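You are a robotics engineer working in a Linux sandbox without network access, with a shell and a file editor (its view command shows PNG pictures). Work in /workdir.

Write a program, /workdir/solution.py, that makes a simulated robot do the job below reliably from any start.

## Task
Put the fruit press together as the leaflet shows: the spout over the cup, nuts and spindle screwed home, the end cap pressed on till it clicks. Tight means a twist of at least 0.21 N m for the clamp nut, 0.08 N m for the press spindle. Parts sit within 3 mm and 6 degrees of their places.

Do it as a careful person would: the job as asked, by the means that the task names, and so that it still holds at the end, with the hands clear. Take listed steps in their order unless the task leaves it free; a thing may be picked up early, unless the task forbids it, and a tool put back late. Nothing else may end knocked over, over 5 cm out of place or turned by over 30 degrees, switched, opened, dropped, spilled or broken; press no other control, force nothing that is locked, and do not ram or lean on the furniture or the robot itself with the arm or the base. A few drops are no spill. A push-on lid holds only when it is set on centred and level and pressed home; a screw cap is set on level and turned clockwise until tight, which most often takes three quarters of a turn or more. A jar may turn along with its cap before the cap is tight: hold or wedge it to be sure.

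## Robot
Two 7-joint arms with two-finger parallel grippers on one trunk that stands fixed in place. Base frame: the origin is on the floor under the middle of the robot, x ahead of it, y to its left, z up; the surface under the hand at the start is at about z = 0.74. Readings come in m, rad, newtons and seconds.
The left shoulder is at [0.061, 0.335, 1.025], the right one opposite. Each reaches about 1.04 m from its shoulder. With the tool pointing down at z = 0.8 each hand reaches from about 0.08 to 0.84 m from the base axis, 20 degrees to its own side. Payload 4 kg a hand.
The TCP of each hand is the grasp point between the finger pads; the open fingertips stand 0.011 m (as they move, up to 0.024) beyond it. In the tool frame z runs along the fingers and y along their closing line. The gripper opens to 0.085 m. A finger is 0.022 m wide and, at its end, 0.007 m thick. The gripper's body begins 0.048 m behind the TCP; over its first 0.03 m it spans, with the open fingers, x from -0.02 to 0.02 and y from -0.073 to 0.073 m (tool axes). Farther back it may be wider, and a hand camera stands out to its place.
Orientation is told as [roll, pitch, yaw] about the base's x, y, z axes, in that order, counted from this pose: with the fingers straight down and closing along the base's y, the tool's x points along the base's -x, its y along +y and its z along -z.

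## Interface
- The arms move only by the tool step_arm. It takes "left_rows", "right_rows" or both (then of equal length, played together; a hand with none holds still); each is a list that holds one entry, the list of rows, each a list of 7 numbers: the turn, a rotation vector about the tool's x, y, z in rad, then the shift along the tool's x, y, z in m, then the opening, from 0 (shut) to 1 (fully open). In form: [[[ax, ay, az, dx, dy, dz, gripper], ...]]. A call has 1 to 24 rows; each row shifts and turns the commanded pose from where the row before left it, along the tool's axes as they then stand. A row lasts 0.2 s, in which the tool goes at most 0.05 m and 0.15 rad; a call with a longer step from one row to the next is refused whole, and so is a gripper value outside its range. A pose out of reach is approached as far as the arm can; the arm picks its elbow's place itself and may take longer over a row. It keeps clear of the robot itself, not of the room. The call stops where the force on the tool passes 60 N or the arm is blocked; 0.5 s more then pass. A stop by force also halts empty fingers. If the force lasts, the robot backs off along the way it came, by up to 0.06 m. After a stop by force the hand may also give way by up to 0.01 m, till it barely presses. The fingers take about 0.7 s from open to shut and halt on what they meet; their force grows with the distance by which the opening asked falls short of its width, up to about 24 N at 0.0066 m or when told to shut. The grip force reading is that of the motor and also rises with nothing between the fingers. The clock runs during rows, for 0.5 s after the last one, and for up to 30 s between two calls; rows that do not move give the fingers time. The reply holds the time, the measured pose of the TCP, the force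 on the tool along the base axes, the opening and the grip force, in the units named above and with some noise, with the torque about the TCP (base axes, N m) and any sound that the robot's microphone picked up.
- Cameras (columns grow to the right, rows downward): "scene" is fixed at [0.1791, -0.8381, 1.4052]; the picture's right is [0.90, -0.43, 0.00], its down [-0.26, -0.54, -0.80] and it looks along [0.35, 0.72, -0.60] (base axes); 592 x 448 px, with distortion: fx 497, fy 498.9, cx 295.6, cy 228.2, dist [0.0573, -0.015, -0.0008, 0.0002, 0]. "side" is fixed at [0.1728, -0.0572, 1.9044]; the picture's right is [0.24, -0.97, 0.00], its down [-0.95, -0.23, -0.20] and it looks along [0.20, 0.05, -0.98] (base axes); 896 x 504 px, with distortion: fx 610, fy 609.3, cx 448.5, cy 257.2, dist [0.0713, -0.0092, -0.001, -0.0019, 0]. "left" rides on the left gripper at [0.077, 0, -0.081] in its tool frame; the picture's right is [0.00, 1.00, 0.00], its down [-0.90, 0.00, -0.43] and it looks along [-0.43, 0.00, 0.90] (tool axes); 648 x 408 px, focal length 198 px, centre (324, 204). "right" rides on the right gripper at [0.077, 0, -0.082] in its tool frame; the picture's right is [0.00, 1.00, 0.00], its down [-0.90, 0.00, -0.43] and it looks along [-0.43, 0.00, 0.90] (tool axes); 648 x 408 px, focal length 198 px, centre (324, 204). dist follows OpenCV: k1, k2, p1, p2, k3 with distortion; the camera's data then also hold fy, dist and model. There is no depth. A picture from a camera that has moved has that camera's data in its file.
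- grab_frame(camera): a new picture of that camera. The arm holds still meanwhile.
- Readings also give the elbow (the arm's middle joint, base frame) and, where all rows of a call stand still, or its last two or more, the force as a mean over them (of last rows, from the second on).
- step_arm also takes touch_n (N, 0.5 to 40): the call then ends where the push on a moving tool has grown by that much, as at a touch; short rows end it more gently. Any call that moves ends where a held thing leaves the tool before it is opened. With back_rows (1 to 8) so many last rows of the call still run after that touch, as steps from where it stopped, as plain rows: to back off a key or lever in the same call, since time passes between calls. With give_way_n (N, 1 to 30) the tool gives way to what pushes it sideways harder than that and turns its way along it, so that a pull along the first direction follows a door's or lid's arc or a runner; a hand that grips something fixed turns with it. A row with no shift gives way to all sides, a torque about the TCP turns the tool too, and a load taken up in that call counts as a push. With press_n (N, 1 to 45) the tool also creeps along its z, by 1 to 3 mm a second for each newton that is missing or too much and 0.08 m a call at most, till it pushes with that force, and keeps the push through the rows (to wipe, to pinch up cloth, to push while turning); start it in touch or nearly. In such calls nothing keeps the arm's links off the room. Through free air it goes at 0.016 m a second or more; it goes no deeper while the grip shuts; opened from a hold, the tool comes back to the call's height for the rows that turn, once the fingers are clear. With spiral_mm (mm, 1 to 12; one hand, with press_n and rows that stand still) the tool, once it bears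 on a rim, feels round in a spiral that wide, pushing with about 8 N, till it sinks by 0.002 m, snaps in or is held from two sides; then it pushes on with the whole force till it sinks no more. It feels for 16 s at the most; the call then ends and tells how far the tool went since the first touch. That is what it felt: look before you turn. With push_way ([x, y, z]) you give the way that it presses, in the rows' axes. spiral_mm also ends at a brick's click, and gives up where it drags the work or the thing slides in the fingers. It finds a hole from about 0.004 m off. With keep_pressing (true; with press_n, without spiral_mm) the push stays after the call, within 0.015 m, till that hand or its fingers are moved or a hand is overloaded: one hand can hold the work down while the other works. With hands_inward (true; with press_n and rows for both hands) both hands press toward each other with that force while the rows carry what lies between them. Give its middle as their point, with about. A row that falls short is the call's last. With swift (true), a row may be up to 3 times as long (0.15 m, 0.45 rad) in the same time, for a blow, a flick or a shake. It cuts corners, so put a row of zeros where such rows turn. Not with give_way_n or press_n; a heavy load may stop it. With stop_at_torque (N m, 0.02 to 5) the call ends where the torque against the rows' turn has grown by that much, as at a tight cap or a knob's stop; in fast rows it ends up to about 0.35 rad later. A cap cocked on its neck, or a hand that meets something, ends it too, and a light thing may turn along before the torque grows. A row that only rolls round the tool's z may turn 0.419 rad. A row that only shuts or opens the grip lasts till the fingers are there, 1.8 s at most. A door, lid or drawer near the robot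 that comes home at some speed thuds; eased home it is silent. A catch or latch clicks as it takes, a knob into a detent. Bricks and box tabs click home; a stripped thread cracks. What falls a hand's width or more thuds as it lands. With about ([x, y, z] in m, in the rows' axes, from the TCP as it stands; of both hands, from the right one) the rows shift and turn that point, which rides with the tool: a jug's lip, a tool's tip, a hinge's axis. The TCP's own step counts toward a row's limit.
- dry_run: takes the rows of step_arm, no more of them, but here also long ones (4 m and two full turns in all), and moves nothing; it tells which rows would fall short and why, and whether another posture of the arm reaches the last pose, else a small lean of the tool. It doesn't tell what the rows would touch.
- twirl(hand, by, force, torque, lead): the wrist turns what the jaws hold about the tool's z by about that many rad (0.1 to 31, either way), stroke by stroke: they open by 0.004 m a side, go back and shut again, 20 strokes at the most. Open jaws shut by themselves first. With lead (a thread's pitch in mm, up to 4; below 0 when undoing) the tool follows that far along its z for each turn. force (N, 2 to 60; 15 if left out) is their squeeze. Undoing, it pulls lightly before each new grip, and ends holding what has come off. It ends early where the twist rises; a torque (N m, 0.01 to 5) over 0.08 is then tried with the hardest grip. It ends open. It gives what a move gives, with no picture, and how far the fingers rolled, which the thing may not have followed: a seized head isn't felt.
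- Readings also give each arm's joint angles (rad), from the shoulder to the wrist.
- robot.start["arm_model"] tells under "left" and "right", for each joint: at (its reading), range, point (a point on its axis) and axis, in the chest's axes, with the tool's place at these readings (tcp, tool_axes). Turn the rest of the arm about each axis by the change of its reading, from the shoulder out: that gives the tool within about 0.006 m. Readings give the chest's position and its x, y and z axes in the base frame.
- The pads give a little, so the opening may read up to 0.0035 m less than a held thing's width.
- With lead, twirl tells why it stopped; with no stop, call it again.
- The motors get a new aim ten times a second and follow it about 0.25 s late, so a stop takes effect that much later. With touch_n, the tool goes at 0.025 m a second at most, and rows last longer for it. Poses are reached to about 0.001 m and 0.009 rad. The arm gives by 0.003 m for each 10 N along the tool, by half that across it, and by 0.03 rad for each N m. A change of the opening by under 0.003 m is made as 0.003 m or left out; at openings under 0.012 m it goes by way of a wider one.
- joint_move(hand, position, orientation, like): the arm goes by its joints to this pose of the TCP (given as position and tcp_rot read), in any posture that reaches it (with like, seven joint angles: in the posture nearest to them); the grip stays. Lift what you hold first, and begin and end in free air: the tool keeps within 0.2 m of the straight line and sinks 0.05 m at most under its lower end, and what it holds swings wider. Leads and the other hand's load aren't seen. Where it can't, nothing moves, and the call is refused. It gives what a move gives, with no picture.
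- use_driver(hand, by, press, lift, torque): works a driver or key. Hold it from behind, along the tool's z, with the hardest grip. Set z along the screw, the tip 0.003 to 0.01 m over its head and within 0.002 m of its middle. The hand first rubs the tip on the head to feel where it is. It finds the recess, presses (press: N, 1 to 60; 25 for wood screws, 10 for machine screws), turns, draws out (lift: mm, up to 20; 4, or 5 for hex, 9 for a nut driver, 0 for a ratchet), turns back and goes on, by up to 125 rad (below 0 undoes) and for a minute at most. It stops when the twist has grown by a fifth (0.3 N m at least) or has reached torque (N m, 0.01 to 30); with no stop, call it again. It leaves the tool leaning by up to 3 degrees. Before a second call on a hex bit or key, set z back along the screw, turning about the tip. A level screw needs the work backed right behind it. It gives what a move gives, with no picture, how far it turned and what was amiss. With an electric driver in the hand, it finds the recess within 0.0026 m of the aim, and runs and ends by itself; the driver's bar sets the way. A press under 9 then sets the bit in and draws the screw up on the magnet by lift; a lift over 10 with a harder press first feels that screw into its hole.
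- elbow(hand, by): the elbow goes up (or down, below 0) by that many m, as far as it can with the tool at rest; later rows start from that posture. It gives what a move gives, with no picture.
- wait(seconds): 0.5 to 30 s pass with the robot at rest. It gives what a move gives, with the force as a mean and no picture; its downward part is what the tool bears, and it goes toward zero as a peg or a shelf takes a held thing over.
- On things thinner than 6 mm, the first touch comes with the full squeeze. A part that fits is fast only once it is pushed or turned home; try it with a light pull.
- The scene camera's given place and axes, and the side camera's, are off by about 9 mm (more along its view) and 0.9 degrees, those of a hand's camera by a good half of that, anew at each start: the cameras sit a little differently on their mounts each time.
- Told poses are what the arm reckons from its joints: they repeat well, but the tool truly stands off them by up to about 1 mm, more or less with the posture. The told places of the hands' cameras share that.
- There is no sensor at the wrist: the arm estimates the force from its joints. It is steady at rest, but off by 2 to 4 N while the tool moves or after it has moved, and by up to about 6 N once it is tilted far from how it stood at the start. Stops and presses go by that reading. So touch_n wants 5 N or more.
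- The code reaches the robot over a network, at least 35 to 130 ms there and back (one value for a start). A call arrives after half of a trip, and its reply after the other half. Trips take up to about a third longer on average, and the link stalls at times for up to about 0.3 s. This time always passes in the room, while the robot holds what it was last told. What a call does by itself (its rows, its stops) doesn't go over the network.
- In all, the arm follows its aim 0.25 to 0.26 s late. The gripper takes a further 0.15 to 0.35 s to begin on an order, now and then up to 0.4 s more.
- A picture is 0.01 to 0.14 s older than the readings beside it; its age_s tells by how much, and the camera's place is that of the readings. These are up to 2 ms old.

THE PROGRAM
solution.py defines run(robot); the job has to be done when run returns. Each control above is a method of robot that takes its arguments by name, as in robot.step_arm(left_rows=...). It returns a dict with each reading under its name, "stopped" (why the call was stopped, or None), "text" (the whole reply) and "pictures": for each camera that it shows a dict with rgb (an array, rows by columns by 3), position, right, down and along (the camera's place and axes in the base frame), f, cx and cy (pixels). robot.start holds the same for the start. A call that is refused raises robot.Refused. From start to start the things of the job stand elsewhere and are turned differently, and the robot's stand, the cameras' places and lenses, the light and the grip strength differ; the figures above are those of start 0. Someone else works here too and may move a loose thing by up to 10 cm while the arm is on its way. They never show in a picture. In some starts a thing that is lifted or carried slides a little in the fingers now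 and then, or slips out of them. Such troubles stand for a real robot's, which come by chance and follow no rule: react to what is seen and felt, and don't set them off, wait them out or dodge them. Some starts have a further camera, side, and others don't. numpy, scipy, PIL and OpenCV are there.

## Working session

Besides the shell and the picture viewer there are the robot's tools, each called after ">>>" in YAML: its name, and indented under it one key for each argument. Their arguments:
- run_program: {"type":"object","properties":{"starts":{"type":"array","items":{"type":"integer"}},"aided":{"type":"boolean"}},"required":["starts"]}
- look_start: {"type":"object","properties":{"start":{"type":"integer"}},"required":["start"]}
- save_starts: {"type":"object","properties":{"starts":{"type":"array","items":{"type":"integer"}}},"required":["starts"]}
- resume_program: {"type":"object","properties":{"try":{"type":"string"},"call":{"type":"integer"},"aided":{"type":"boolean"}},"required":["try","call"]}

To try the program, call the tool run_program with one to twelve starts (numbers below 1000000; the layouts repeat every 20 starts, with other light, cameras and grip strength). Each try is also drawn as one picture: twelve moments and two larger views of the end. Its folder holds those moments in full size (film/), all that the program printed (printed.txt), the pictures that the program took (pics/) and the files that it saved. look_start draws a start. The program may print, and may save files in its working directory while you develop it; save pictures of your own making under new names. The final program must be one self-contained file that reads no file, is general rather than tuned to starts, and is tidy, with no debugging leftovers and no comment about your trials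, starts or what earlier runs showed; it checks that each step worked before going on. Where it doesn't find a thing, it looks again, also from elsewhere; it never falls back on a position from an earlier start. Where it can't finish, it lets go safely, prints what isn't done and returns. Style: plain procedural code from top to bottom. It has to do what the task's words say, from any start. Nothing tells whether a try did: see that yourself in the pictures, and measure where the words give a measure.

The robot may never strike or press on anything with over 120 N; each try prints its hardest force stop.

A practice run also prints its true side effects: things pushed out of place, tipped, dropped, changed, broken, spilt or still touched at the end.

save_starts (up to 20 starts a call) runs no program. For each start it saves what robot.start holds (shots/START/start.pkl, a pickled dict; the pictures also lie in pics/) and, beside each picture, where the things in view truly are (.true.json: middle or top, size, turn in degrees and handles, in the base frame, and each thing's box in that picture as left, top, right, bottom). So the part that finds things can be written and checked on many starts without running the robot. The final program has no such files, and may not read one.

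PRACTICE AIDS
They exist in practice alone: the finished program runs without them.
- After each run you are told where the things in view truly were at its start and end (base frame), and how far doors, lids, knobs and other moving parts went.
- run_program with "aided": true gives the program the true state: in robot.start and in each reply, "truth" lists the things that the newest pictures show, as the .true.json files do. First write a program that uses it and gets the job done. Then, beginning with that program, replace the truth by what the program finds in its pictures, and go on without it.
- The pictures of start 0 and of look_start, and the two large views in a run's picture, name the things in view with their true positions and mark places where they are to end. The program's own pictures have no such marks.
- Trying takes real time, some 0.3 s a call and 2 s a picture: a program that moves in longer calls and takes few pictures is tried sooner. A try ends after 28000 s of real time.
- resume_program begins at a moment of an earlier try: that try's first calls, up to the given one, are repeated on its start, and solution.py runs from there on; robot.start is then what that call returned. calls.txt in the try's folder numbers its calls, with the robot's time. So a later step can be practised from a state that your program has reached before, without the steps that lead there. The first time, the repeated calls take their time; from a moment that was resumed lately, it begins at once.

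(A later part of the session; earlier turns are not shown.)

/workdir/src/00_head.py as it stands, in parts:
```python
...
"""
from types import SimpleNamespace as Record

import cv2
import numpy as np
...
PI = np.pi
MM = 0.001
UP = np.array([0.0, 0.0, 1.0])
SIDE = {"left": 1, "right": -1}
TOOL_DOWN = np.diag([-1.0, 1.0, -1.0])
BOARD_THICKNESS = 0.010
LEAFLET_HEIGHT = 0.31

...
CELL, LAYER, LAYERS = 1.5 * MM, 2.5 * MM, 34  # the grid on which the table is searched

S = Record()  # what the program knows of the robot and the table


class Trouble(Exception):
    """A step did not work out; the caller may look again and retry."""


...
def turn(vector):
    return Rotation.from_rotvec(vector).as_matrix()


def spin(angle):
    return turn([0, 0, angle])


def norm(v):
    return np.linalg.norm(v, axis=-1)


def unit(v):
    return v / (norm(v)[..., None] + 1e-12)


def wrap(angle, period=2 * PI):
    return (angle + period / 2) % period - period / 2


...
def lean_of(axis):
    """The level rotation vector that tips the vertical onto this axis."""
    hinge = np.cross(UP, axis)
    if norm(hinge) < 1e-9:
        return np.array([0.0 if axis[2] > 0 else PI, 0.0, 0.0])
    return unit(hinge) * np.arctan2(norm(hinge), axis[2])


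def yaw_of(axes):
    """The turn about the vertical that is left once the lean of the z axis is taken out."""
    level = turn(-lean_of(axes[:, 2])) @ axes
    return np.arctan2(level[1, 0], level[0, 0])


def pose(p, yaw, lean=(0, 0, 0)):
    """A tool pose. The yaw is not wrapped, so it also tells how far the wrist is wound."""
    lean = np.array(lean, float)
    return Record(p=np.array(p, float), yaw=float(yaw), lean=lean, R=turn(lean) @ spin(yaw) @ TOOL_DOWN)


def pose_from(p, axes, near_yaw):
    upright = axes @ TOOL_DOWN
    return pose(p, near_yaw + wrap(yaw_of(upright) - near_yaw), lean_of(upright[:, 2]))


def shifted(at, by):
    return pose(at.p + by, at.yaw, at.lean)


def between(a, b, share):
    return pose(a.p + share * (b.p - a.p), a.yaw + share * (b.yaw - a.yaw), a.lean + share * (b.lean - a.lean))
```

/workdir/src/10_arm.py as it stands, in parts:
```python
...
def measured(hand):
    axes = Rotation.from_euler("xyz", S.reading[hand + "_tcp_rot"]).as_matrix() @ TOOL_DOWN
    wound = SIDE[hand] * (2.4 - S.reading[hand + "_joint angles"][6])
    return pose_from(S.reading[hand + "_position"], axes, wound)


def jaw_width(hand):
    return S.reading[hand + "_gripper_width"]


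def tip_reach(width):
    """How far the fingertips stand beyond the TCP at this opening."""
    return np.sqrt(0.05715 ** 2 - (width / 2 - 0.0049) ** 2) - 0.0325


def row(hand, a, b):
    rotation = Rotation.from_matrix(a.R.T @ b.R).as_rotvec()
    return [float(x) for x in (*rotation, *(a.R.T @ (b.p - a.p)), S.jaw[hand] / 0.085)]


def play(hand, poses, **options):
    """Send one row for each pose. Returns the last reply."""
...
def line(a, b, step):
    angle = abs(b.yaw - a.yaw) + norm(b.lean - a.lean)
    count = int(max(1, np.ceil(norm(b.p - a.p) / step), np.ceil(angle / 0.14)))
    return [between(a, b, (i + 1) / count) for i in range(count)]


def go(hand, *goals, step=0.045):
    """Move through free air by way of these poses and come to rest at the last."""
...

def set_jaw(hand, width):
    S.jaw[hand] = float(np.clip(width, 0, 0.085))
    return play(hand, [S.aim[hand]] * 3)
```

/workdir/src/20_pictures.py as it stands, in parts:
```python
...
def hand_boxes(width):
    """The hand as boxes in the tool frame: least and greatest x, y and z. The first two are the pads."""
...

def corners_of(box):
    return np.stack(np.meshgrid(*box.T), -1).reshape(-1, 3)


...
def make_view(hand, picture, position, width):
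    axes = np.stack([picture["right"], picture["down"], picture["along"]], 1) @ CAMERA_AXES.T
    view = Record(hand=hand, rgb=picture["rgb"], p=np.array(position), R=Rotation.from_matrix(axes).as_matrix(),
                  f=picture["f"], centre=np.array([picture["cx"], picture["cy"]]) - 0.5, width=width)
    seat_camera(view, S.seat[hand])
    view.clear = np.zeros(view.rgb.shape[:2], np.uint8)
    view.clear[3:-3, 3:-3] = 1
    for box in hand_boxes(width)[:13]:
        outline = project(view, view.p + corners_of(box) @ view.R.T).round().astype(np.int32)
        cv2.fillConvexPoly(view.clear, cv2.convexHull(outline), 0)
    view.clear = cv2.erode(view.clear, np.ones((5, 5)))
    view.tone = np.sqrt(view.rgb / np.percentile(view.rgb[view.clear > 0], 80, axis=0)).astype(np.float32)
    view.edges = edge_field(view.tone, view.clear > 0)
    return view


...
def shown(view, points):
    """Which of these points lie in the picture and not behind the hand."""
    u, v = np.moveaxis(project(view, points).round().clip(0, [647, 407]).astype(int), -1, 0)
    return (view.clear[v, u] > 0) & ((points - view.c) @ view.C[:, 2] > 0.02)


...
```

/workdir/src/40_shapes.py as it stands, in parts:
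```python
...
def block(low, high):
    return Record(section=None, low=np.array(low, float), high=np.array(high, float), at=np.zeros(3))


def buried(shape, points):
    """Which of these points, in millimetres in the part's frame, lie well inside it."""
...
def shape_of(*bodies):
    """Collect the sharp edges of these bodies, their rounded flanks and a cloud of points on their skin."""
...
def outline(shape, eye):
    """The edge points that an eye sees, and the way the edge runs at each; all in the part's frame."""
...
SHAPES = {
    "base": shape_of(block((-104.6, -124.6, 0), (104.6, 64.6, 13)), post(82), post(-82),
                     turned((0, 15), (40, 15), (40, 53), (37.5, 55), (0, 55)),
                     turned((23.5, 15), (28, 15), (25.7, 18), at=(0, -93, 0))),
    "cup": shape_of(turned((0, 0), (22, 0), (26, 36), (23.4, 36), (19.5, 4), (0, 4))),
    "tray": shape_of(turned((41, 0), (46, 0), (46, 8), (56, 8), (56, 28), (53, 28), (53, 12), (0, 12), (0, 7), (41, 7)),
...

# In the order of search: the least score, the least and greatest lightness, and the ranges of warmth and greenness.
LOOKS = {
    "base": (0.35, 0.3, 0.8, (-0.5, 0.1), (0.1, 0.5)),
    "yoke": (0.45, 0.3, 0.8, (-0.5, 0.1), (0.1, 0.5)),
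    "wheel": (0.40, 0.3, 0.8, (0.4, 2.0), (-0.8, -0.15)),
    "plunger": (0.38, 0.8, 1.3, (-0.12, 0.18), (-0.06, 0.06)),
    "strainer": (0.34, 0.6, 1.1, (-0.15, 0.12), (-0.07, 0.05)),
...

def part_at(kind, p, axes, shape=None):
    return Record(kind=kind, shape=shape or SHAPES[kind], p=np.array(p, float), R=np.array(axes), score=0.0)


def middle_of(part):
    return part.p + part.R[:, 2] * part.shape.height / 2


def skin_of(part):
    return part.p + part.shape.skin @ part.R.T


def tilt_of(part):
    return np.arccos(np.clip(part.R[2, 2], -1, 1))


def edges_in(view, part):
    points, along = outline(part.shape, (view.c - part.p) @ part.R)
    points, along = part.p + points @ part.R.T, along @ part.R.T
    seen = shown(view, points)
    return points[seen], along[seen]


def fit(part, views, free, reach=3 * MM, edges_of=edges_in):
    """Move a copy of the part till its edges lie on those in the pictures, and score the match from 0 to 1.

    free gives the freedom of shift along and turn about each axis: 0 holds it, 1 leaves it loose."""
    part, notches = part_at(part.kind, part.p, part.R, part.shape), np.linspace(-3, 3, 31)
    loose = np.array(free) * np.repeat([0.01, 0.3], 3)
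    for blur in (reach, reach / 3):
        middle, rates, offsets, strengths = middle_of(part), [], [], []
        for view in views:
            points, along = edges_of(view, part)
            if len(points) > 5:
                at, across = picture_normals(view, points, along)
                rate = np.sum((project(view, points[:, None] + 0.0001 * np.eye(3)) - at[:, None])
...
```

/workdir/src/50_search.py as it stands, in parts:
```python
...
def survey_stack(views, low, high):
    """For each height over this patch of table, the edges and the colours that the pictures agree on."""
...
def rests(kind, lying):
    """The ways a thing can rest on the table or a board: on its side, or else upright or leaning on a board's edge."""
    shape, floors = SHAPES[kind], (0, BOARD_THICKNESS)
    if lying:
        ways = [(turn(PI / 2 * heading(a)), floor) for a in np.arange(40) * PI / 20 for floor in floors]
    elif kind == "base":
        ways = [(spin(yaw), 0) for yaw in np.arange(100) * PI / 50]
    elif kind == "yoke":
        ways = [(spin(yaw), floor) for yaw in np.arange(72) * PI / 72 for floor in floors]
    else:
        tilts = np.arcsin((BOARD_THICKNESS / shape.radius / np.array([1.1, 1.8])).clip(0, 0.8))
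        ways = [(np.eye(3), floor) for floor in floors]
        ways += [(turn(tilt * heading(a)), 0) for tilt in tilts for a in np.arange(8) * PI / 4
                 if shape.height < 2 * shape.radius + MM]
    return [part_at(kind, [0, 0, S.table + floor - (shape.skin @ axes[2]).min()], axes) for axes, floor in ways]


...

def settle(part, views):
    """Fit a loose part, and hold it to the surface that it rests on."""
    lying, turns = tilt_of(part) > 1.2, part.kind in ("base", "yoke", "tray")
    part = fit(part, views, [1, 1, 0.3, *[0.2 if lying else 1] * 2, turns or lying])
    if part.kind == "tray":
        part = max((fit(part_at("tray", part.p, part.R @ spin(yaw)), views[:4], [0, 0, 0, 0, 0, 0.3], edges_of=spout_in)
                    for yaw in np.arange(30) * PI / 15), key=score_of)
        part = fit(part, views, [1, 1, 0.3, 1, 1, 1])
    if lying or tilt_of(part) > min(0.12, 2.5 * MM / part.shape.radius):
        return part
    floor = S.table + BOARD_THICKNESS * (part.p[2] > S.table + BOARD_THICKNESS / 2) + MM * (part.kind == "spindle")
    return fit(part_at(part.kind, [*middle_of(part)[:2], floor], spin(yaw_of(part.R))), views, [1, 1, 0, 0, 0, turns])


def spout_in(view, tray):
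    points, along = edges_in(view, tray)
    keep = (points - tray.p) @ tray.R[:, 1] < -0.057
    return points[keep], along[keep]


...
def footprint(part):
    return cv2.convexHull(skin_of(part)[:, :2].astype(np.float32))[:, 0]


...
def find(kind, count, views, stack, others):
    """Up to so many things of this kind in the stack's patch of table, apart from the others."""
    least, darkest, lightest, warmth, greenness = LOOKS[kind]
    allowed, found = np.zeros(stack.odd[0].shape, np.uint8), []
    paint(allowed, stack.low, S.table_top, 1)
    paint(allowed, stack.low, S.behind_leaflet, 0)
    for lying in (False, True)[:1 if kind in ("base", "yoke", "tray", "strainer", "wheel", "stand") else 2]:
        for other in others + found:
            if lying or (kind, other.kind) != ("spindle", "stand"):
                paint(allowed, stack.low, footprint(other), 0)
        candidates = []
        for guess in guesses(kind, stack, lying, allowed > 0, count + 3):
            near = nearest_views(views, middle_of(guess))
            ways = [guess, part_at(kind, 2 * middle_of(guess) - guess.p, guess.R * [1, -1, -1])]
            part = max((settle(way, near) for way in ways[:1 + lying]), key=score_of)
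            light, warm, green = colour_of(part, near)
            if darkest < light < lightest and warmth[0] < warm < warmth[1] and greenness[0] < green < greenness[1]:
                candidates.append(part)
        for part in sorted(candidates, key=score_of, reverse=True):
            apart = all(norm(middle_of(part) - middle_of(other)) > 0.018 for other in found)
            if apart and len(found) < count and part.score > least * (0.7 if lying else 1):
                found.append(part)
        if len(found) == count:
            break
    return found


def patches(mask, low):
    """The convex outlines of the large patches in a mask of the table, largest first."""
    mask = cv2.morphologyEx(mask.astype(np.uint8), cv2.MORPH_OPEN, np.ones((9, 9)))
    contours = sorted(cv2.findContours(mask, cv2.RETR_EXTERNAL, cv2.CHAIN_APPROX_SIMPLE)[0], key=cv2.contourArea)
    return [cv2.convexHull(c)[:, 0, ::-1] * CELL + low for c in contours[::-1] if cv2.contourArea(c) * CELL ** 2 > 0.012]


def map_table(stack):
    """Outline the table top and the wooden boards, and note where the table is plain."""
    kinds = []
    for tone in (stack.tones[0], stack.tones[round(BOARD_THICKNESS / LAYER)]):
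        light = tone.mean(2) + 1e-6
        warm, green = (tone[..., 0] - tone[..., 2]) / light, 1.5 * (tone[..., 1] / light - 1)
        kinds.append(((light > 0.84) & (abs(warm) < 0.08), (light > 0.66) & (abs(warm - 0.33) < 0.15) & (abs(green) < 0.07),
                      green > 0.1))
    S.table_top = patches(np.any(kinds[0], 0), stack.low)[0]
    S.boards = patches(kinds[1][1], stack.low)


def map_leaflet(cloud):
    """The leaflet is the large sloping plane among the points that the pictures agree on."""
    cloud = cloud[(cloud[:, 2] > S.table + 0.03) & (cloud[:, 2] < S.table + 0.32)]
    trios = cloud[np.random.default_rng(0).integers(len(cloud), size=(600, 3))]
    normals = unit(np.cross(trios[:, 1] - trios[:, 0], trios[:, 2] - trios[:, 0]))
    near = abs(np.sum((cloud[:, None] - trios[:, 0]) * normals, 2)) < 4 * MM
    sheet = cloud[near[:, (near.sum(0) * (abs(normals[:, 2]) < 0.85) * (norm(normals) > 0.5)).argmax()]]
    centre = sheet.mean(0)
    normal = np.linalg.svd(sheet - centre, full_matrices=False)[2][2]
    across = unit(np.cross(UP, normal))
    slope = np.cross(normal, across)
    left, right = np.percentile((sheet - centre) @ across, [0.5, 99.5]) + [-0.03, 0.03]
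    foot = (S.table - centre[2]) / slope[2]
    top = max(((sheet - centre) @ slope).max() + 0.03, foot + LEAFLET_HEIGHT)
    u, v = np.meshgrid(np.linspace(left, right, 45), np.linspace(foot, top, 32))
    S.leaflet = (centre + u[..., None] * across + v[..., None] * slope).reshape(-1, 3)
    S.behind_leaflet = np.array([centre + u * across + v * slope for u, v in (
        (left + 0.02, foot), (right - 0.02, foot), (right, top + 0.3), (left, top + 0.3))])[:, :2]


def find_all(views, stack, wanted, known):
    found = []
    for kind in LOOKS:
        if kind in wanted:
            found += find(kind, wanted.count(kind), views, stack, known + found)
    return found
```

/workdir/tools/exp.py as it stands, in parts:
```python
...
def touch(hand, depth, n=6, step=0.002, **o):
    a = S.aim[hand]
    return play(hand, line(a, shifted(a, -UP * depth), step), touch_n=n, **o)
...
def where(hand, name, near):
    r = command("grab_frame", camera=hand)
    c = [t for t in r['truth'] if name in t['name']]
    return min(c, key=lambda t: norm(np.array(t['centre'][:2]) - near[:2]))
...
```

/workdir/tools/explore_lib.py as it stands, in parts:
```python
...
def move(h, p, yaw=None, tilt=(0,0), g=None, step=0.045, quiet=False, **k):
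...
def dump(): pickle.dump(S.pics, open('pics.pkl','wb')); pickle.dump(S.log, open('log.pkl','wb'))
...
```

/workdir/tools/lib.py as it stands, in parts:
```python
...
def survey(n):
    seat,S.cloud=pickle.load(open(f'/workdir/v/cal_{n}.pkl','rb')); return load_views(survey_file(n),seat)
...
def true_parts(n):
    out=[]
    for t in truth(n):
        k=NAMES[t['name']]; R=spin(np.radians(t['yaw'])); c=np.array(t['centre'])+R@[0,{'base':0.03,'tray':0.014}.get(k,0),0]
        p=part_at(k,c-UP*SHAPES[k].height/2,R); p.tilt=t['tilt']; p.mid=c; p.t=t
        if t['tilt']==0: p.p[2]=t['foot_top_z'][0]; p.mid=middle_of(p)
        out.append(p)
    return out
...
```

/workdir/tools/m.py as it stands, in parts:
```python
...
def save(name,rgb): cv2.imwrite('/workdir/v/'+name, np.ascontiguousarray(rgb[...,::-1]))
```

```bash
cd /workdir; python - <<'E'
def sub(p,a,b):
    s=open(p).read(); assert a in s,(p,a); open(p,'w').write(s.replace(a,b))
sub('src/00_head.py','from types import SimpleNamespace as Record\n\n','')
sub('src/00_head.py','''S = Record()  # what the program knows of the robot and the table


class Trouble(Exception):
    """A step did not work out; the caller may look again and retry."""
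''','''
class Record:
    """A plain bundle of named values."""

    def __init__(self, **values):
        self.__dict__.update(values)


class Trouble(Exception):
    """A step did not work out; the caller may look again and retry."""


S = Record()  # what the program knows of the robot and the table
''')
sub('src/00_head.py','BOARD_THICKNESS = 0.010\n','SHOULDER = {hand: np.array([0.06, side * 0.333, 1.025]) for hand, side in SIDE.items()}\nWRIST_TO_TCP, LEAST_REACH, MOST_REACH = 0.309, 0.26, 0.717\nBOARD_THICKNESS, BOARD_SIDE = 0.010, 0.28\n')
s=open('src/10_arm.py').read()
a=s.index('def go('); b=s.index('def set_jaw')
s=s[:a]+'''def go(hand, *goals, step=0.045, within=0.0016):
    """Move through free air by way of these poses and come to rest at the last."""
    for attempt in range(3):
        corners = [S.aim[hand], *(goals[-1:] if attempt else goals)]
        poses = [q for a, b in zip(corners, corners[1:]) for q in line(a, b, step)]
        reply = play(hand, poses + poses[-1:])
        now = measured(hand)
        miss = max(norm(now.p - goals[-1].p), 0.06 * norm(now.R - goals[-1].R).max() - 0.0005)
        if reply["stopped"] or miss > (0.006 if attempt else 0.04):
            raise Trouble(f"the {hand} arm fell short of its goal ({reply['stopped'] or 'out of reach'})")
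        if miss < within:
            return
        S.aim[hand] = now


def feel_down(hand, goal, step):
    """Go down to this pose, but stop at a touch. Returns how far above it the hand is."""
    for attempt in range(3):
        before = measured(hand).p[2]
        reply = play(hand, line(S.aim[hand], goal, step), touch_n=6)
        height = measured(hand).p[2]
        if not reply["stopped"] or height < goal.p[2] + 0.005 or (attempt and height > before - 0.002):
            break
        go(hand, shifted(S.aim[hand], 0.001 * UP), within=0.004)
    return height - goal.p[2]


def in_reach(hand, *goals):
    """Whether the arm can go by way of these poses from where it is."""
    corners = [S.aim[hand], *goals]
    poses = corners[:1] + [between(a, b, (i + 1) / 6) for a, b in zip(corners, corners[1:]) for i in range(6)]
    rows = [row(hand, a, b) for a, b in zip(poses, poses[1:])]
    return "every row is in reach" in S.robot.dry_run(**{hand + "_rows": [rows]})["text"].lower()


'''+s[b:]
open('src/10_arm.py','w').write(s)

sub('src/20_pictures.py','''def corners_of(box):
    return np.stack(np.meshgrid(*box.T), -1).reshape(-1, 3)
''','''def corners_of(boxes):
    return np.where(np.indices((2, 2, 2)).reshape(3, 8).T, boxes[..., 1:, :], boxes[..., :1, :])
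''')
sub('src/20_pictures.py','''centre=np.array([picture["cx"], picture["cy"]]) - 0.5, width=width)''','''centre=np.array([picture["cx"], picture["cy"]]) - 0.5, width=width, blockers=[])''')
sub('src/40_shapes.py','''    "base": shape_of(block(''','''    "board": shape_of(block((-139.4, -139.4, 0), (139.4, 139.4, 10))),
    "base": shape_of(block(''')
sub('src/40_shapes.py','''LOOKS = {
''','''LOOKS = {
    "board": (0.25, 0.6, 1.0, (0.15, 0.5), (-0.05, 0.1)),
''')
sub('src/40_shapes.py','''def edges_in(view, part):
    points, along = outline(part.shape, (view.c - part.p) @ part.R)
    points, along = part.p + points @ part.R.T, along @ part.R.T
    seen = shown(view, points)
    return points[seen], along[seen]
''','''def carried(frame, part):
    """Where a part is in the room, given its place in the frame of a tool or of another part."""
    return part_at(part.kind, frame.p + frame.R @ part.p, frame.R @ part.R)


def relative(frame, part):
    return part_at(part.kind, (part.p - frame.p) @ frame.R, frame.R.T @ part.R)


def hides(part, eye, points):
    """Which of these points the part hides from the eye."""
    points, eye = (points - part.p) @ part.R, (eye - part.p) @ part.R
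    sight, shape = unit(eye - points), part.shape
    box = np.array([[-shape.radius, -shape.radius, 0], [shape.radius, shape.radius, shape.height]])
    ends = (box[:, None] - points) / np.where(abs(sight) < 1e-6, 1e-6, sight)
    first, last = ends.min(0).max(1).clip(MM), ends.max(0).min(1)
    found = last > first
    steps = np.linspace(first[found], last[found], 12 + int(shape.height / MM / 1.5), axis=1)
    found[found] = buried(shape, (points[found, None] + steps[..., None] * sight[found, None]) / MM).any(1)
    return found


def edges_in(view, part, blockers=()):
    """The part's edge points that show in this picture, and the way the edge runs at each."""
    points, along = outline(part.shape, (view.c - part.p) @ part.R)
    points, along = part.p + points @ part.R.T, along @ part.R.T
    seen = shown(view, points)
    for other in (*view.blockers, *blockers):
        seen[seen] = ~hides(other, view.c, points[seen])
    return points[seen], along[seen]
''')
sub('src/40_shapes.py','''def part_at(kind, p, axes, shape=None):
    return Record(kind=kind, shape=shape or SHAPES[kind],''','''def part_at(kind, p, axes):
    return Record(kind=kind, shape=SHAPES[kind],''')
sub('src/40_shapes.py','part_at(part.kind, part.p, part.R, part.shape)','part_at(part.kind, part.p, part.R)')

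sub('src/50_search.py','''    elif kind == "base":''','''    elif kind == "board":
        ways = [(spin(yaw), 0) for yaw in np.arange(75) * PI / 150]
    elif kind == "base":''')
s=open('src/50_search.py').read()
a=s.index('def settle('); b=s.index('def spout_in')
s=s[:a]+'''def floor_under(points):
    """The height of the table or board under each point."""
    height = np.full(points.shape[:-1], S.table)
    for board in S.boards:
        height[abs((points - board.p) @ board.R[:, :2]).max(-1) < BOARD_SIDE / 2] = S.table + BOARD_THICKNESS
    return height


def laid_flat(part):
    """The part stood upright or laid on its side, whichever is nearer, on the surface under it if that is close."""
    axis = unit(part.R[:, 2] * [1, 1, 0]) if tilt_of(part) > 1.2 else UP
    flat = part_at(part.kind, middle_of(part) - axis * part.shape.height / 2, turn(np.cross(part.R[:, 2], axis)) @ part.R)
    floor = S.table if part.kind == "board" else floor_under(middle_of(part)[None])[0]
    gap = skin_of(flat)[:, 2].min() - floor - MM * (part.kind == "spindle" and axis is UP)
    if abs(gap) < 0.007:
        flat.p[2] -= gap
    return flat, abs(gap) < 0.007


def refit(part, views):
    """Fit a loose part; it is taken to rest flat unless the pictures clearly say otherwise."""
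    turns = part.kind in KEYED or tilt_of(part) > 1.2
    loose = fit(part, views, [1, 1, 0.3, *[0.2 if tilt_of(part) > 1.2 else 1] * 2, turns])
    flat, resting = laid_flat(loose)
    flat = fit(flat, views, [1, 1, 0 if resting else 0.3, 0, 0, turns])
    return flat if flat.score > 0.9 * loose.score else loose


def settle(guess, views):
    """Fit a part from a rough guess, which doesn't tell which way a spout points or which end is which."""
    if tilt_of(guess) > 1.2:
        return max((refit(way, views) for way in (guess, end_for_end(guess))), key=score_of)
    if guess.kind == "tray":
        tray = fit(guess, views, [1, 1, 0.3, 1, 1, 0])
        guess = max((fit(part_at("tray", tray.p, tray.R @ spin(yaw)), views[:4], [0, 0, 0, 0, 0, 0.3], edges_of=spout_in)
                     for yaw in np.arange(30) * PI / 15), key=score_of)
    return refit(guess, views)


def end_for_end(part):
    return part_at(part.kind, 2 * middle_of(part) - part.p, part.R * [1, -1, -1])


'''+s[b:]
s=s.replace('''("base", "yoke", "tray", "strainer", "wheel", "stand") else 2]''','''KEYED + ("strainer", "wheel", "stand") else 2]''')
s=s.replace('''            ways = [guess, part_at(kind, 2 * middle_of(guess) - guess.p, guess.R * [1, -1, -1])]
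            part = max((settle(way, near) for way in ways[:1 + lying]), key=score_of)
''','''            part = settle(guess, near)
''')
s=s.replace('''            apart = all(norm(middle_of(part) - middle_of(other)) > 0.018 for other in found)
''','''            apart = all(norm(middle_of(part) - middle_of(other)) > max(1.4 * part.shape.radius, 0.6 * part.shape.height)
                        for other in found)
''')
a=s.index('def patches('); b=s.index('def map_leaflet')
s=s[:a]+'''def map_table(stack):
    """Outline the table top: the largest patch that is white, wooden or green."""
    light = stack.tones[0].mean(2) + 1e-6
    warm, green = (stack.tones[0][..., 0] - stack.tones[0][..., 2]) / light, 1.5 * (stack.tones[0][..., 1] / light - 1)
    top = (light > 0.84) & (abs(warm) < 0.08) | (light > 0.66) & (abs(warm - 0.33) < 0.15) | (green > 0.1)
    top = cv2.morphologyEx(top.astype(np.uint8), cv2.MORPH_OPEN, np.ones((9, 9)))
    outlines = cv2.findContours(top, cv2.RETR_EXTERNAL, cv2.CHAIN_APPROX_SIMPLE)[0]
    S.table_top = cv2.convexHull(max(outlines, key=cv2.contourArea))[:, 0, ::-1] * CELL + stack.low


'''+s[b:]
open('src/50_search.py','w').write(s)
sub('src/40_shapes.py','''# In the order of search''','''KEYED = ("board", "base", "yoke", "tray")  # all other things are round, so their turn doesn't matter

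# In the order of search''')
E
cat > /tmp/s.py <<'E'
exec(open('/workdir/tools/lib.py').read())
ALL=list(LOOKS)[1:]+['washer','nut','sleeve']
for n in map(int,sys.argv[1:]):
    t0=time.time(); V=survey(n); T=true_parts(n); low=np.array([0.12,-0.72]); st=survey_stack(V,low,[0.84,0.76])
    map_table(st); map_leaflet(S.cloud); S.boards=[]; S.boards=find('board',2,V,st,[]); F=find_all(V,st,ALL,[]); s=f'{n} {time.time()-t0:.0f}s B{[round(b.score,2) for b in S.boards]}:'; worst=0
    for p in T:
        c=[q for q in F if q.kind==p.kind]; q=min(c,key=lambda q:norm(middle_of(q)-p.mid)) if c else None
        if q is None: s+=f' {p.kind}/{p.tilt} NONE;'; continue
        d=norm(middle_of(q)-p.mid)*1e3; dt=np.degrees(tilt_of(q))-p.tilt; dy=np.degrees(wrap(yaw_of(q.R)-yaw_of(p.R),PI if p.kind=='yoke' else 2*PI)) if p.kind in('base','yoke','tray') else 0
        if d>2.5 or abs(dt)>3 or abs(dy)>2.5: s+=f' {p.kind}/{p.tilt} d{d:.1f} t{dt:.0f} y{dy:.0f} s{q.score:.2f};'
    if not any(q.kind=='stand' for q in F): s+=' no stand'
    print(s,flush=True)
    im=np.ascontiguousarray((st.tones[4]**2*200).clip(0,255).astype(np.uint8))
    P=lambda poly,c:cv2.polylines(im,[np.round((poly-low)/CELL)[:,::-1].astype(np.int32)],True,c,2)
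    P(S.table_top,(0,0,255)); P(S.behind_leaflet,(255,0,0)); [P(footprint(b),(255,255,0)) for b in S.boards]; [P(footprint(q),(255,0,255)) for q in F]
    cv2.putText(im,str(n),(5,40),0,1.5,(0,255,0),3); save(f'map{n}.png',im)
    pickle.dump(([(q.kind,q.p,q.R,q.score) for q in F+S.boards],S.table_top,S.leaflet,S.behind_leaflet,[st.odd[0].astype(np.float16),st.odd[4].astype(np.float16)]),open(f'v/found{n}.pkl','wb'))
E
export OMP_NUM_THREADS=1 OPENBLAS_NUM_THREADS=1
(python /tmp/s.py 0 1 2 3 4 5 6 7 8 9 > /tmp/o1 2>&1 & python /tmp/s.py 10 11 12 13 14 15 16 17 18 19 > /tmp/o2 2>&1; wait); cat /tmp/o1 /tmp/o2 | sed 's/np.float64//g'
```

```text
0 42s B[(0.65), (0.62)]: tray/9 d3.9 t-0 y0 s0.49; washer/51 d1.3 t4 y0 s0.46; nut/12 d1.7 t-12 y0 s0.55;
1 41s B[(0.65), (0.59)]: washer/33 d4.7 t-31 y0 s0.33;
2 42s B[(0.79), (0.59)]: spindle/90 NONE;
3 49s B[(0.66), (0.62)]: basket/0 d2.7 t0 y0 s0.52;
4 46s B[(0.76), (0.57)]: tray/10 d3.9 t-1 y-1 s0.48;
5 44s B[(0.7), (0.55)]: washer/49 d3.8 t-25 y0 s0.40;
6 40s B[(0.66), (0.64)]: tray/10 d8.4 t-10 y-0 s0.32; washer/44 d1.2 t3 y0 s0.47; spindle/90 NONE;
7 40s B[(0.68), (0.59)]: spindle/90 NONE;
8 41s B[(0.7), (0.65)]: basket/12 d2.6 t1 y0 s0.52;
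9 43s B[(0.74), (0.62)]: nut/13 d2.1 t-13 y0 s0.51;
10 41s B[(0.76), (0.61)]:
11 41s B[(0.65), (0.58)]: tray/8 d3.4 t0 y0 s0.48; spindle/90 d3.1 t-1 y0 s0.19;
12 46s B[(0.78), (0.52)]: nut/13 d1.7 t-13 y0 s0.39;
13 49s B[(0.76), (0.58)]:
14 41s B[(0.72), (0.6)]: spindle/90 NONE;
15 42s B[(0.65), (0.62)]:
16 39s B[(0.8), (0.6)]: tray/8 d3.8 t0 y-1 s0.49; spindle/0 d3.0 t0 y0 s0.33;
17 41s B[(0.75), (0.64)]:
18 41s B[(0.7), (0.59)]: spindle/90 NONE;
19 38s B[(0.78), (0.63)]: base/0 d2.8 t0 y-0 s0.54; tray/0 d3.3 t0 y-1 s0.46; basket/0 d3.6 t0 y0 s0.56; strainer/0 d2.7 t0 y0 s0.73; nut/13 d2.1 t-13 y0 s0.55; no stand
```

```bash
cd /workdir; python - <<'E'
def sub(p,a,b):
    s=open(p).read(); assert a in s,(p,a); open(p,'w').write(s.replace(a,b))
sub('src/50_search.py','''    return flat if flat.score > 0.9 * loose.score else loose
''','''    core = flat.p + (flat.shape.skin - 2 * MM * unit(flat.shape.skin * [1, 1, 0])) @ flat.R.T
    sunk = part.kind != "board" and (floor_under(core) - core[:, 2]).max() > 0.005
    return flat if flat.score > (1.1 if sunk else 0.9) * loose.score else loose


def leanings(part):
    """The ways in which a thing that reaches over a board's edge may lean on it."""
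    skin, ways = skin_of(part), []
    over = floor_under(skin) > S.table
    if part.kind not in ("board", "base") and 0 < over.mean() < 0.8:
        hinge = unit(np.cross(UP, skin[~over].mean(0) - skin[over].mean(0)))
        for tilt in np.arcsin((BOARD_THICKNESS / part.shape.radius / np.array([1.1, 1.4, 2])).clip(0, 0.8)):
            axes = turn(tilt * hinge) @ spin(yaw_of(part.R))
            way = part_at(part.kind, middle_of(part) - axes[:, 2] * part.shape.height / 2, axes)
            way.p[2] += (floor_under(skin_of(way)) - skin_of(way)[:, 2]).max()
            ways.append(way)
    return ways
''')
sub('src/50_search.py','''    return refit(guess, views)


def end''','''    part = refit(guess, views)
    return max([part] + [refit(way, views) for way in leanings(part)], key=score_of)


def end''')
E
cat > src/60_plan.py <<'E'


# ---------------------------------------------------------------- keeping clear

def press_parts(base):
    return [base] + [carried(base, part) for part in S.mounted]


def obstacles(*ignored):
    """The highest known point over each small cell of the table."""
    things = S.boards + S.loose + [S.base] + [carried(S.base, part) for part in S.mounted if part.kind not in ignored]
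    points = np.vstack([skin_of(thing) for thing in things if thing not in ignored] + [S.leaflet] + S.bumps)
    points = points[np.argsort(-points[:, 2])]
    return points[np.unique(np.round(points[:, :2] / 0.003) @ [10000, 1], return_index=True)[1]]


def rise_needed(at, boxes, points):
    """How far these boxes, borne by a tool at this pose, must rise to be above everything; below 0 if they are."""
    corners = at.p + corners_of(boxes).reshape(-1, 3) @ at.R.T
    rise = (floor_under(corners) - corners[:, 2]).max()
    low, high = corners.min(0) + (rise + 1e-4) * UP, corners.max(0) + UP
    local = (points[np.all((points > low) & (points < high), 1)] - at.p) @ at.R
    upward = np.where(abs(at.R[2]) < 1e-6, 1e-6, at.R[2])
    for box in boxes:
        ends = (local - box[:, None]) / upward
        enter, leave = ends.min(0).max(1), ends.max(0).min(1)
        rise = leave[leave > enter].max(initial=rise)
    return rise


def room_beside(at, widths, points):
    """The gap, up to 12 mm, that the hand keeps to all sides on its way down to this pose; None if it hits."""
    boxes, room = np.vstack([hand_boxes(width) for width in widths]), None
    for gap in np.array([0, 1.5, 3, 5, 8, 12]) * MM:
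        raised = shifted(at, UP * gap * np.sin(norm(at.lean)))
        if rise_needed(raised, boxes + gap * np.array([[-1, -1, 0], [1, 1, 0]]), points) > 0:
            break
        room = gap
    return room


def safe_height(hand, at, points, gap=0.012):
    """The least height at which the hand, in this attitude, and what it holds clear everything by the gap."""
    boxes = np.vstack([hand_boxes(S.jaw[hand]), hand_boxes(jaw_width(hand))[:2]])
    if S.held:
        skin = skin_of(S.held)
        boxes = np.vstack([boxes, [[skin.min(0), skin.max(0)]]])
    return at.p[2] + rise_needed(at, boxes + gap * np.array([[-1], [1]]), points)


def travel(hand, goal):
    """Go to this pose on a low path over all that is in the way, rising and sinking straight at its ends."""
    start, points = S.aim[hand], obstacles()
    path = [start] + line(start, goal, 0.025)
    heights = np.array([safe_height(hand, at, points) for at in path])
    if norm((goal.p - start.p)[:2]) > 0.12:
        # A loose thing may have been moved since it was seen, so pass over the tallest one wherever it may be.
        tallest = max([middle_of(part)[2] + part.shape.height / 2 for part in S.loose], default=S.table) - S.table
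        heights = np.maximum(heights, [safe_height(hand, at, points[:0]) + tallest - BOARD_THICKNESS for at in path])
    heights = np.max([heights, np.append(heights[1:], goal.p[2]), np.append(start.p[2], heights[:-1])], 0)
    heights[:-1] = np.maximum(heights[:-1], heights[1:]) if len(heights) == 2 else heights[:-1]
    heights = np.minimum(np.maximum.accumulate(heights), np.maximum.accumulate(heights[::-1])[::-1])
    go(hand, *[shifted(at, UP * (height - at.p[2])) for at, height in zip(path, heights)], goal)


def wrist_offset(hand, at):
    return at.p - WRIST_TO_TCP * at.R[:, 2] - SHOULDER[hand]


def unwound(hand, at):
    """The same pose with its yaw counted so that the last joint is in its range, and that joint's angle."""
    x, y, _ = wrist_offset(hand, at)
    middle = SIDE[hand] * PI + np.arctan2(y, x)
    return pose(at.p, middle + wrap(at.yaw - middle), at.lean), wrap(at.yaw - middle)


def strain(hand, at, above):
    """A cost for how awkward this pose is for the arm, which also has to get so far above it."""
    nearest, farthest = (norm(wrist_offset(hand, shifted(at, UP * height))) for height in (0, above))
    joint = unwound(hand, at)[1]
    if nearest < LEAST_REACH or farthest > MOST_REACH or abs(joint) > 2.8:
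        return np.inf
    tried = sum(by == hand and norm(at.p - other.p) < 0.03 and norm(at.R - other.R).max() < 0.5 for by, other in S.failed)
    return (6 * norm(at.lean) ** 2 + 0.1 * joint ** 2 + 2 * tried
            + 30 * max(0, farthest - MOST_REACH + 0.045) + 30 * max(0, LEAST_REACH + 0.07 - nearest))


def viewpoint(hand, at):
    """The nearest pose to this one that is clear of everything and well in reach."""
    points = obstacles()
    for _ in range(30):
        at = shifted(at, UP * max(0, safe_height(hand, at, points, 0.014) - at.p[2]))
        offset = wrist_offset(hand, at)
        excess = norm(offset) - np.clip(norm(offset), LEAST_REACH + 0.03, MOST_REACH - 0.015)
        if abs(excess) < MM:
            break
        at = shifted(at, -excess * unit(offset * [1, 1, 0]))
    return at


# ---------------------------------------------------------------- choosing a grip

# In millimetres: the grip's distance from the axis, its height, how far the fingertips go past it, the width there.
# Further grips only serve to get a thing out of a tight place.
GRIPS = {
    "cup": [(0, 30, 14, 51)],
    "tray": [(54.5, 22, 7.5, 3)],
    "basket": [(40.6, 48, 10, 3)],
    "strainer": [(0, 12, 5.5, 14)],
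    "plunger": [(0, 58, 10, 26)],
    "sleeve": [(0, 45, 8, 22)],
    "yoke": [(0, 8, 6, 34)],
    "washer": [(0, 4, 2.7, 24)],
    "nut": [(0, 12.5, 7.5, 31)],
    "spindle": [(0, 43, 6, 28), (0, 19, 6, 12), (0, 64, 6, 11)],
    "wheel": [(0, 6, 4, 55)],
    "cap": [(0, 8, 4, 18)],
}


def tool_for(hand, part, held):
    """The tool pose at which a part, lying so in the tool's frame, is at this place in the room."""
    axes = part.R @ held.R.T
    return unwound(hand, pose_from(part.p - axes @ held.p, axes, 0))[0]


def grip_on(kind, number, wall, roll, pitch, shallow=0, aside=0):
    """A way to hold a part: turned about its axis by roll and tipped about the closing line by pitch."""
    radius, height, depth, width = np.array(GRIPS[kind][number]) * MM
    tool = Record(R=spin(roll) @ turn([0, pitch, 0]) @ TOOL_DOWN)
    tool.p = spin(roll) @ [0, wall * radius, height] + tool.R @ [aside, 0, depth - shallow - tip_reach(width)]
    return Record(held=relative(tool, part_at(kind, [0, 0, 0], np.eye(3))), roll=roll, pitch=pitch, width=width,
                  number=number, style=(number, wall, pitch, shallow, aside, roll * (kind in KEYED)),
                  cost=600 * shallow + 150 * abs(aside) + 0.3 * abs(pitch) + 2 * number)


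def grips_for(part):
    hinge = lean_of(part.R[:, 2]) @ part.R
    first = np.arctan2(hinge[1], hinge[0]) - PI / 2 if part.kind not in KEYED else 0
    for number, (radius, *_) in enumerate(GRIPS[part.kind][:None if tilt_of(part) > 1.2 else 1]):
        for wall in (1, -1) if radius else (1,):
            for k in (0, 12) if part.kind == "yoke" else range(24):
                roll = first + k * PI / 12
                if part.kind == "tray" and wall * np.cos(roll) < -0.75:
                    continue
                if tilt_of(part) > 0.3 and k % 12 == 0:
                    for pitch in np.arange(-6, 7) * PI / 12:
                        for shallow, aside in ((0, 0), (2, 0), (4, 0), (0, -5), (0, 5)):
                            yield grip_on(part.kind, number, wall, roll, pitch, shallow * MM, aside * MM)
                elif tilt_of(part) < 0.45:
                    yield grip_on(part.kind, number, wall, roll, 0)
                    yield grip_on(part.kind, number, wall, roll, 0, 2 * MM)
                    if part.kind == "spindle":
                        yield from (grip_on(part.kind, number, wall, roll, pitch, 2 * MM) for pitch in (-0.35, 0.35))


def cheapest(options, finish):
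    """The best of these options; finish() adds the costs that are slow to work out, given what would be too much."""
    best = Record(cost=np.inf)
    for option in sorted(options, key=lambda option: option.cost):
        if option.cost >= best.cost:
            break
        option.cost += finish(option, best.cost - option.cost)
        best = option if option.cost < best.cost else best
    return best


def crowding(at, widths, points):
    room = room_beside(at, widths, points)
    return np.inf if room is None else 6 / (room / MM + 1.5) - 6 / 13.5


def best_place(hand, grip, goals, points):
    """The best of these goals for a part in this grip, and the best turn about the vertical there."""
    def finish(option, limit):
        cost = crowding(option.at, [grip.width + 0.012], points)
        return cost if cost >= limit or in_reach(hand, shifted(option.at, UP * option.above), option.at) else np.inf

    options, kind = [], grip.held.kind
    for goal in goals:
        if kind in KEYED and goal.seat:
            yaws = [0, PI] if kind == "yoke" else [0]
        elif tilt_of(goal.part) > 1.2:
            yaws = [0, PI]
        else:
            yaws = np.arange(0, 24, 1 if goal.seat else 2) * PI / 12
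        for yaw in yaws:
            place = part_at(kind, goal.part.p, goal.part.R @ spin(yaw - grip.style[-1] * (not goal.seat) * 0 - (grip.roll if kind not in KEYED else 0)))
            at = tool_for(hand, place, grip.held)
            options.append(Record(seat=goal.seat, part=place, at=at, above=goal.above, axes=at.R,
                                  cost=goal.cost + strain(hand, at, goal.above)))
    return cheapest(options, finish)


def free_spots(part, points):
    """A few well spread places where the part could be set down with room all round."""
    need = max(part.shape.radius, part.shape.height / 2) + 0.004
    high = points[points[:, 2] > floor_under(points) + 0.003]
    spots = [(min(norm(high[:, :2] - spot[:2]).min() - need, 0.05), spot) for spot, clear in S.spots if clear > need]
    chosen = []
    for room, spot in sorted(spots, key=lambda pair: -pair[0]):
        if room > 0.008 and all(norm(spot - other) > 0.07 for _, other in chosen):
            chosen.append((room, spot))
    return chosen


def stopovers(part, seats, points):
    """Goals on the table from which the part is easier to take to its seat: upright, or lying a handier way."""
    def ease(hand, place):
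        at = pose(place + 0.04 * UP, SIDE[hand] * PI)
        return strain(hand, at, 0.06)

    hands = [hand for hand in SIDE if any(ease(hand, seat.part.p + UP * GRIPS[part.kind][0][1] * MM) < np.inf for seat in seats)]
    goals = []
    for room, spot in free_spots(part, points):
        cost = 8 + 40 * (0.05 - room) + 2 * norm(spot - part.p)
        if part.kind != "spindle":
            cost += min([ease(hand, spot) for hand in hands], default=np.inf)
            goals.append(Record(part=part_at(part.kind, spot, np.eye(3)), seat=None, above=0.04, cost=cost))
        if tilt_of(part) > 1.2:
            hand = min(hands or SIDE, key=lambda hand: ease(hand, spot))
            for swing in (-0.7, 0, 0.7):
                axis = spin(swing) @ unit((SHOULDER[hand] - spot) * [1, 1, 0])
                axes = np.stack([-UP, np.cross(UP, axis), axis], 1)
                place = part_at(part.kind, spot - axis * part.shape.height / 2 + UP * part.shape.radius, axes)
                goals.append(Record(part=place, seat=None, above=0.04, cost=cost + 4 + ease(hand, spot) + abs(swing)))
    return sorted(goals, key=lambda goal: goal.cost)[:12]


def plan_move(part, seats, hands=SIDE):
    """Choose the hand, the grip and the goal for this part: one of the seats, or else a stopover on the table."""
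    def finish(move, limit):
        grip, hand = move.grip, move.hand
        crowd, move.opening = min((crowding(move.at, [grip.width, grip.width + extra], around) + (0.021 - extra) * 100,
                                   grip.width + extra) for extra in (0.021, 0.011))
        if crowd >= limit:
            return np.inf
        if (hand, grip.style) not in places:
            direct = grip.number == 0 and (abs(grip.pitch) < 0.01 or part.kind == "spindle")
            places[hand, grip.style] = best_place(hand, grip, seats * direct + spots, there)
        move.goal = places[hand, grip.style]
        if crowd + move.goal.cost >= limit or not in_reach(hand, shifted(move.at, UP * 0.06), move.at):
            return np.inf
        return crowd + move.goal.cost

    around, there = obstacles(part), obstacles(part, "basket")
    spots, places, moves = stopovers(part, seats, around), {}, []
    for way in [part] + [end_for_end(part)] * (part.kind in ("sleeve", "washer") and tilt_of(part) > 1.2):
        for grip in grips_for(way):
            if (way.R @ grip.held.R.T)[2, 2] < -0.6:
                for hand in hands:
                    at = tool_for(hand, way, grip.held)
                    moves.append(Record(hand=hand, part=way, grip=grip, at=at, cost=grip.cost + strain(hand, at, 0.06)))
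    return cheapest(moves, finish)
E
```

```text
(no output)
```

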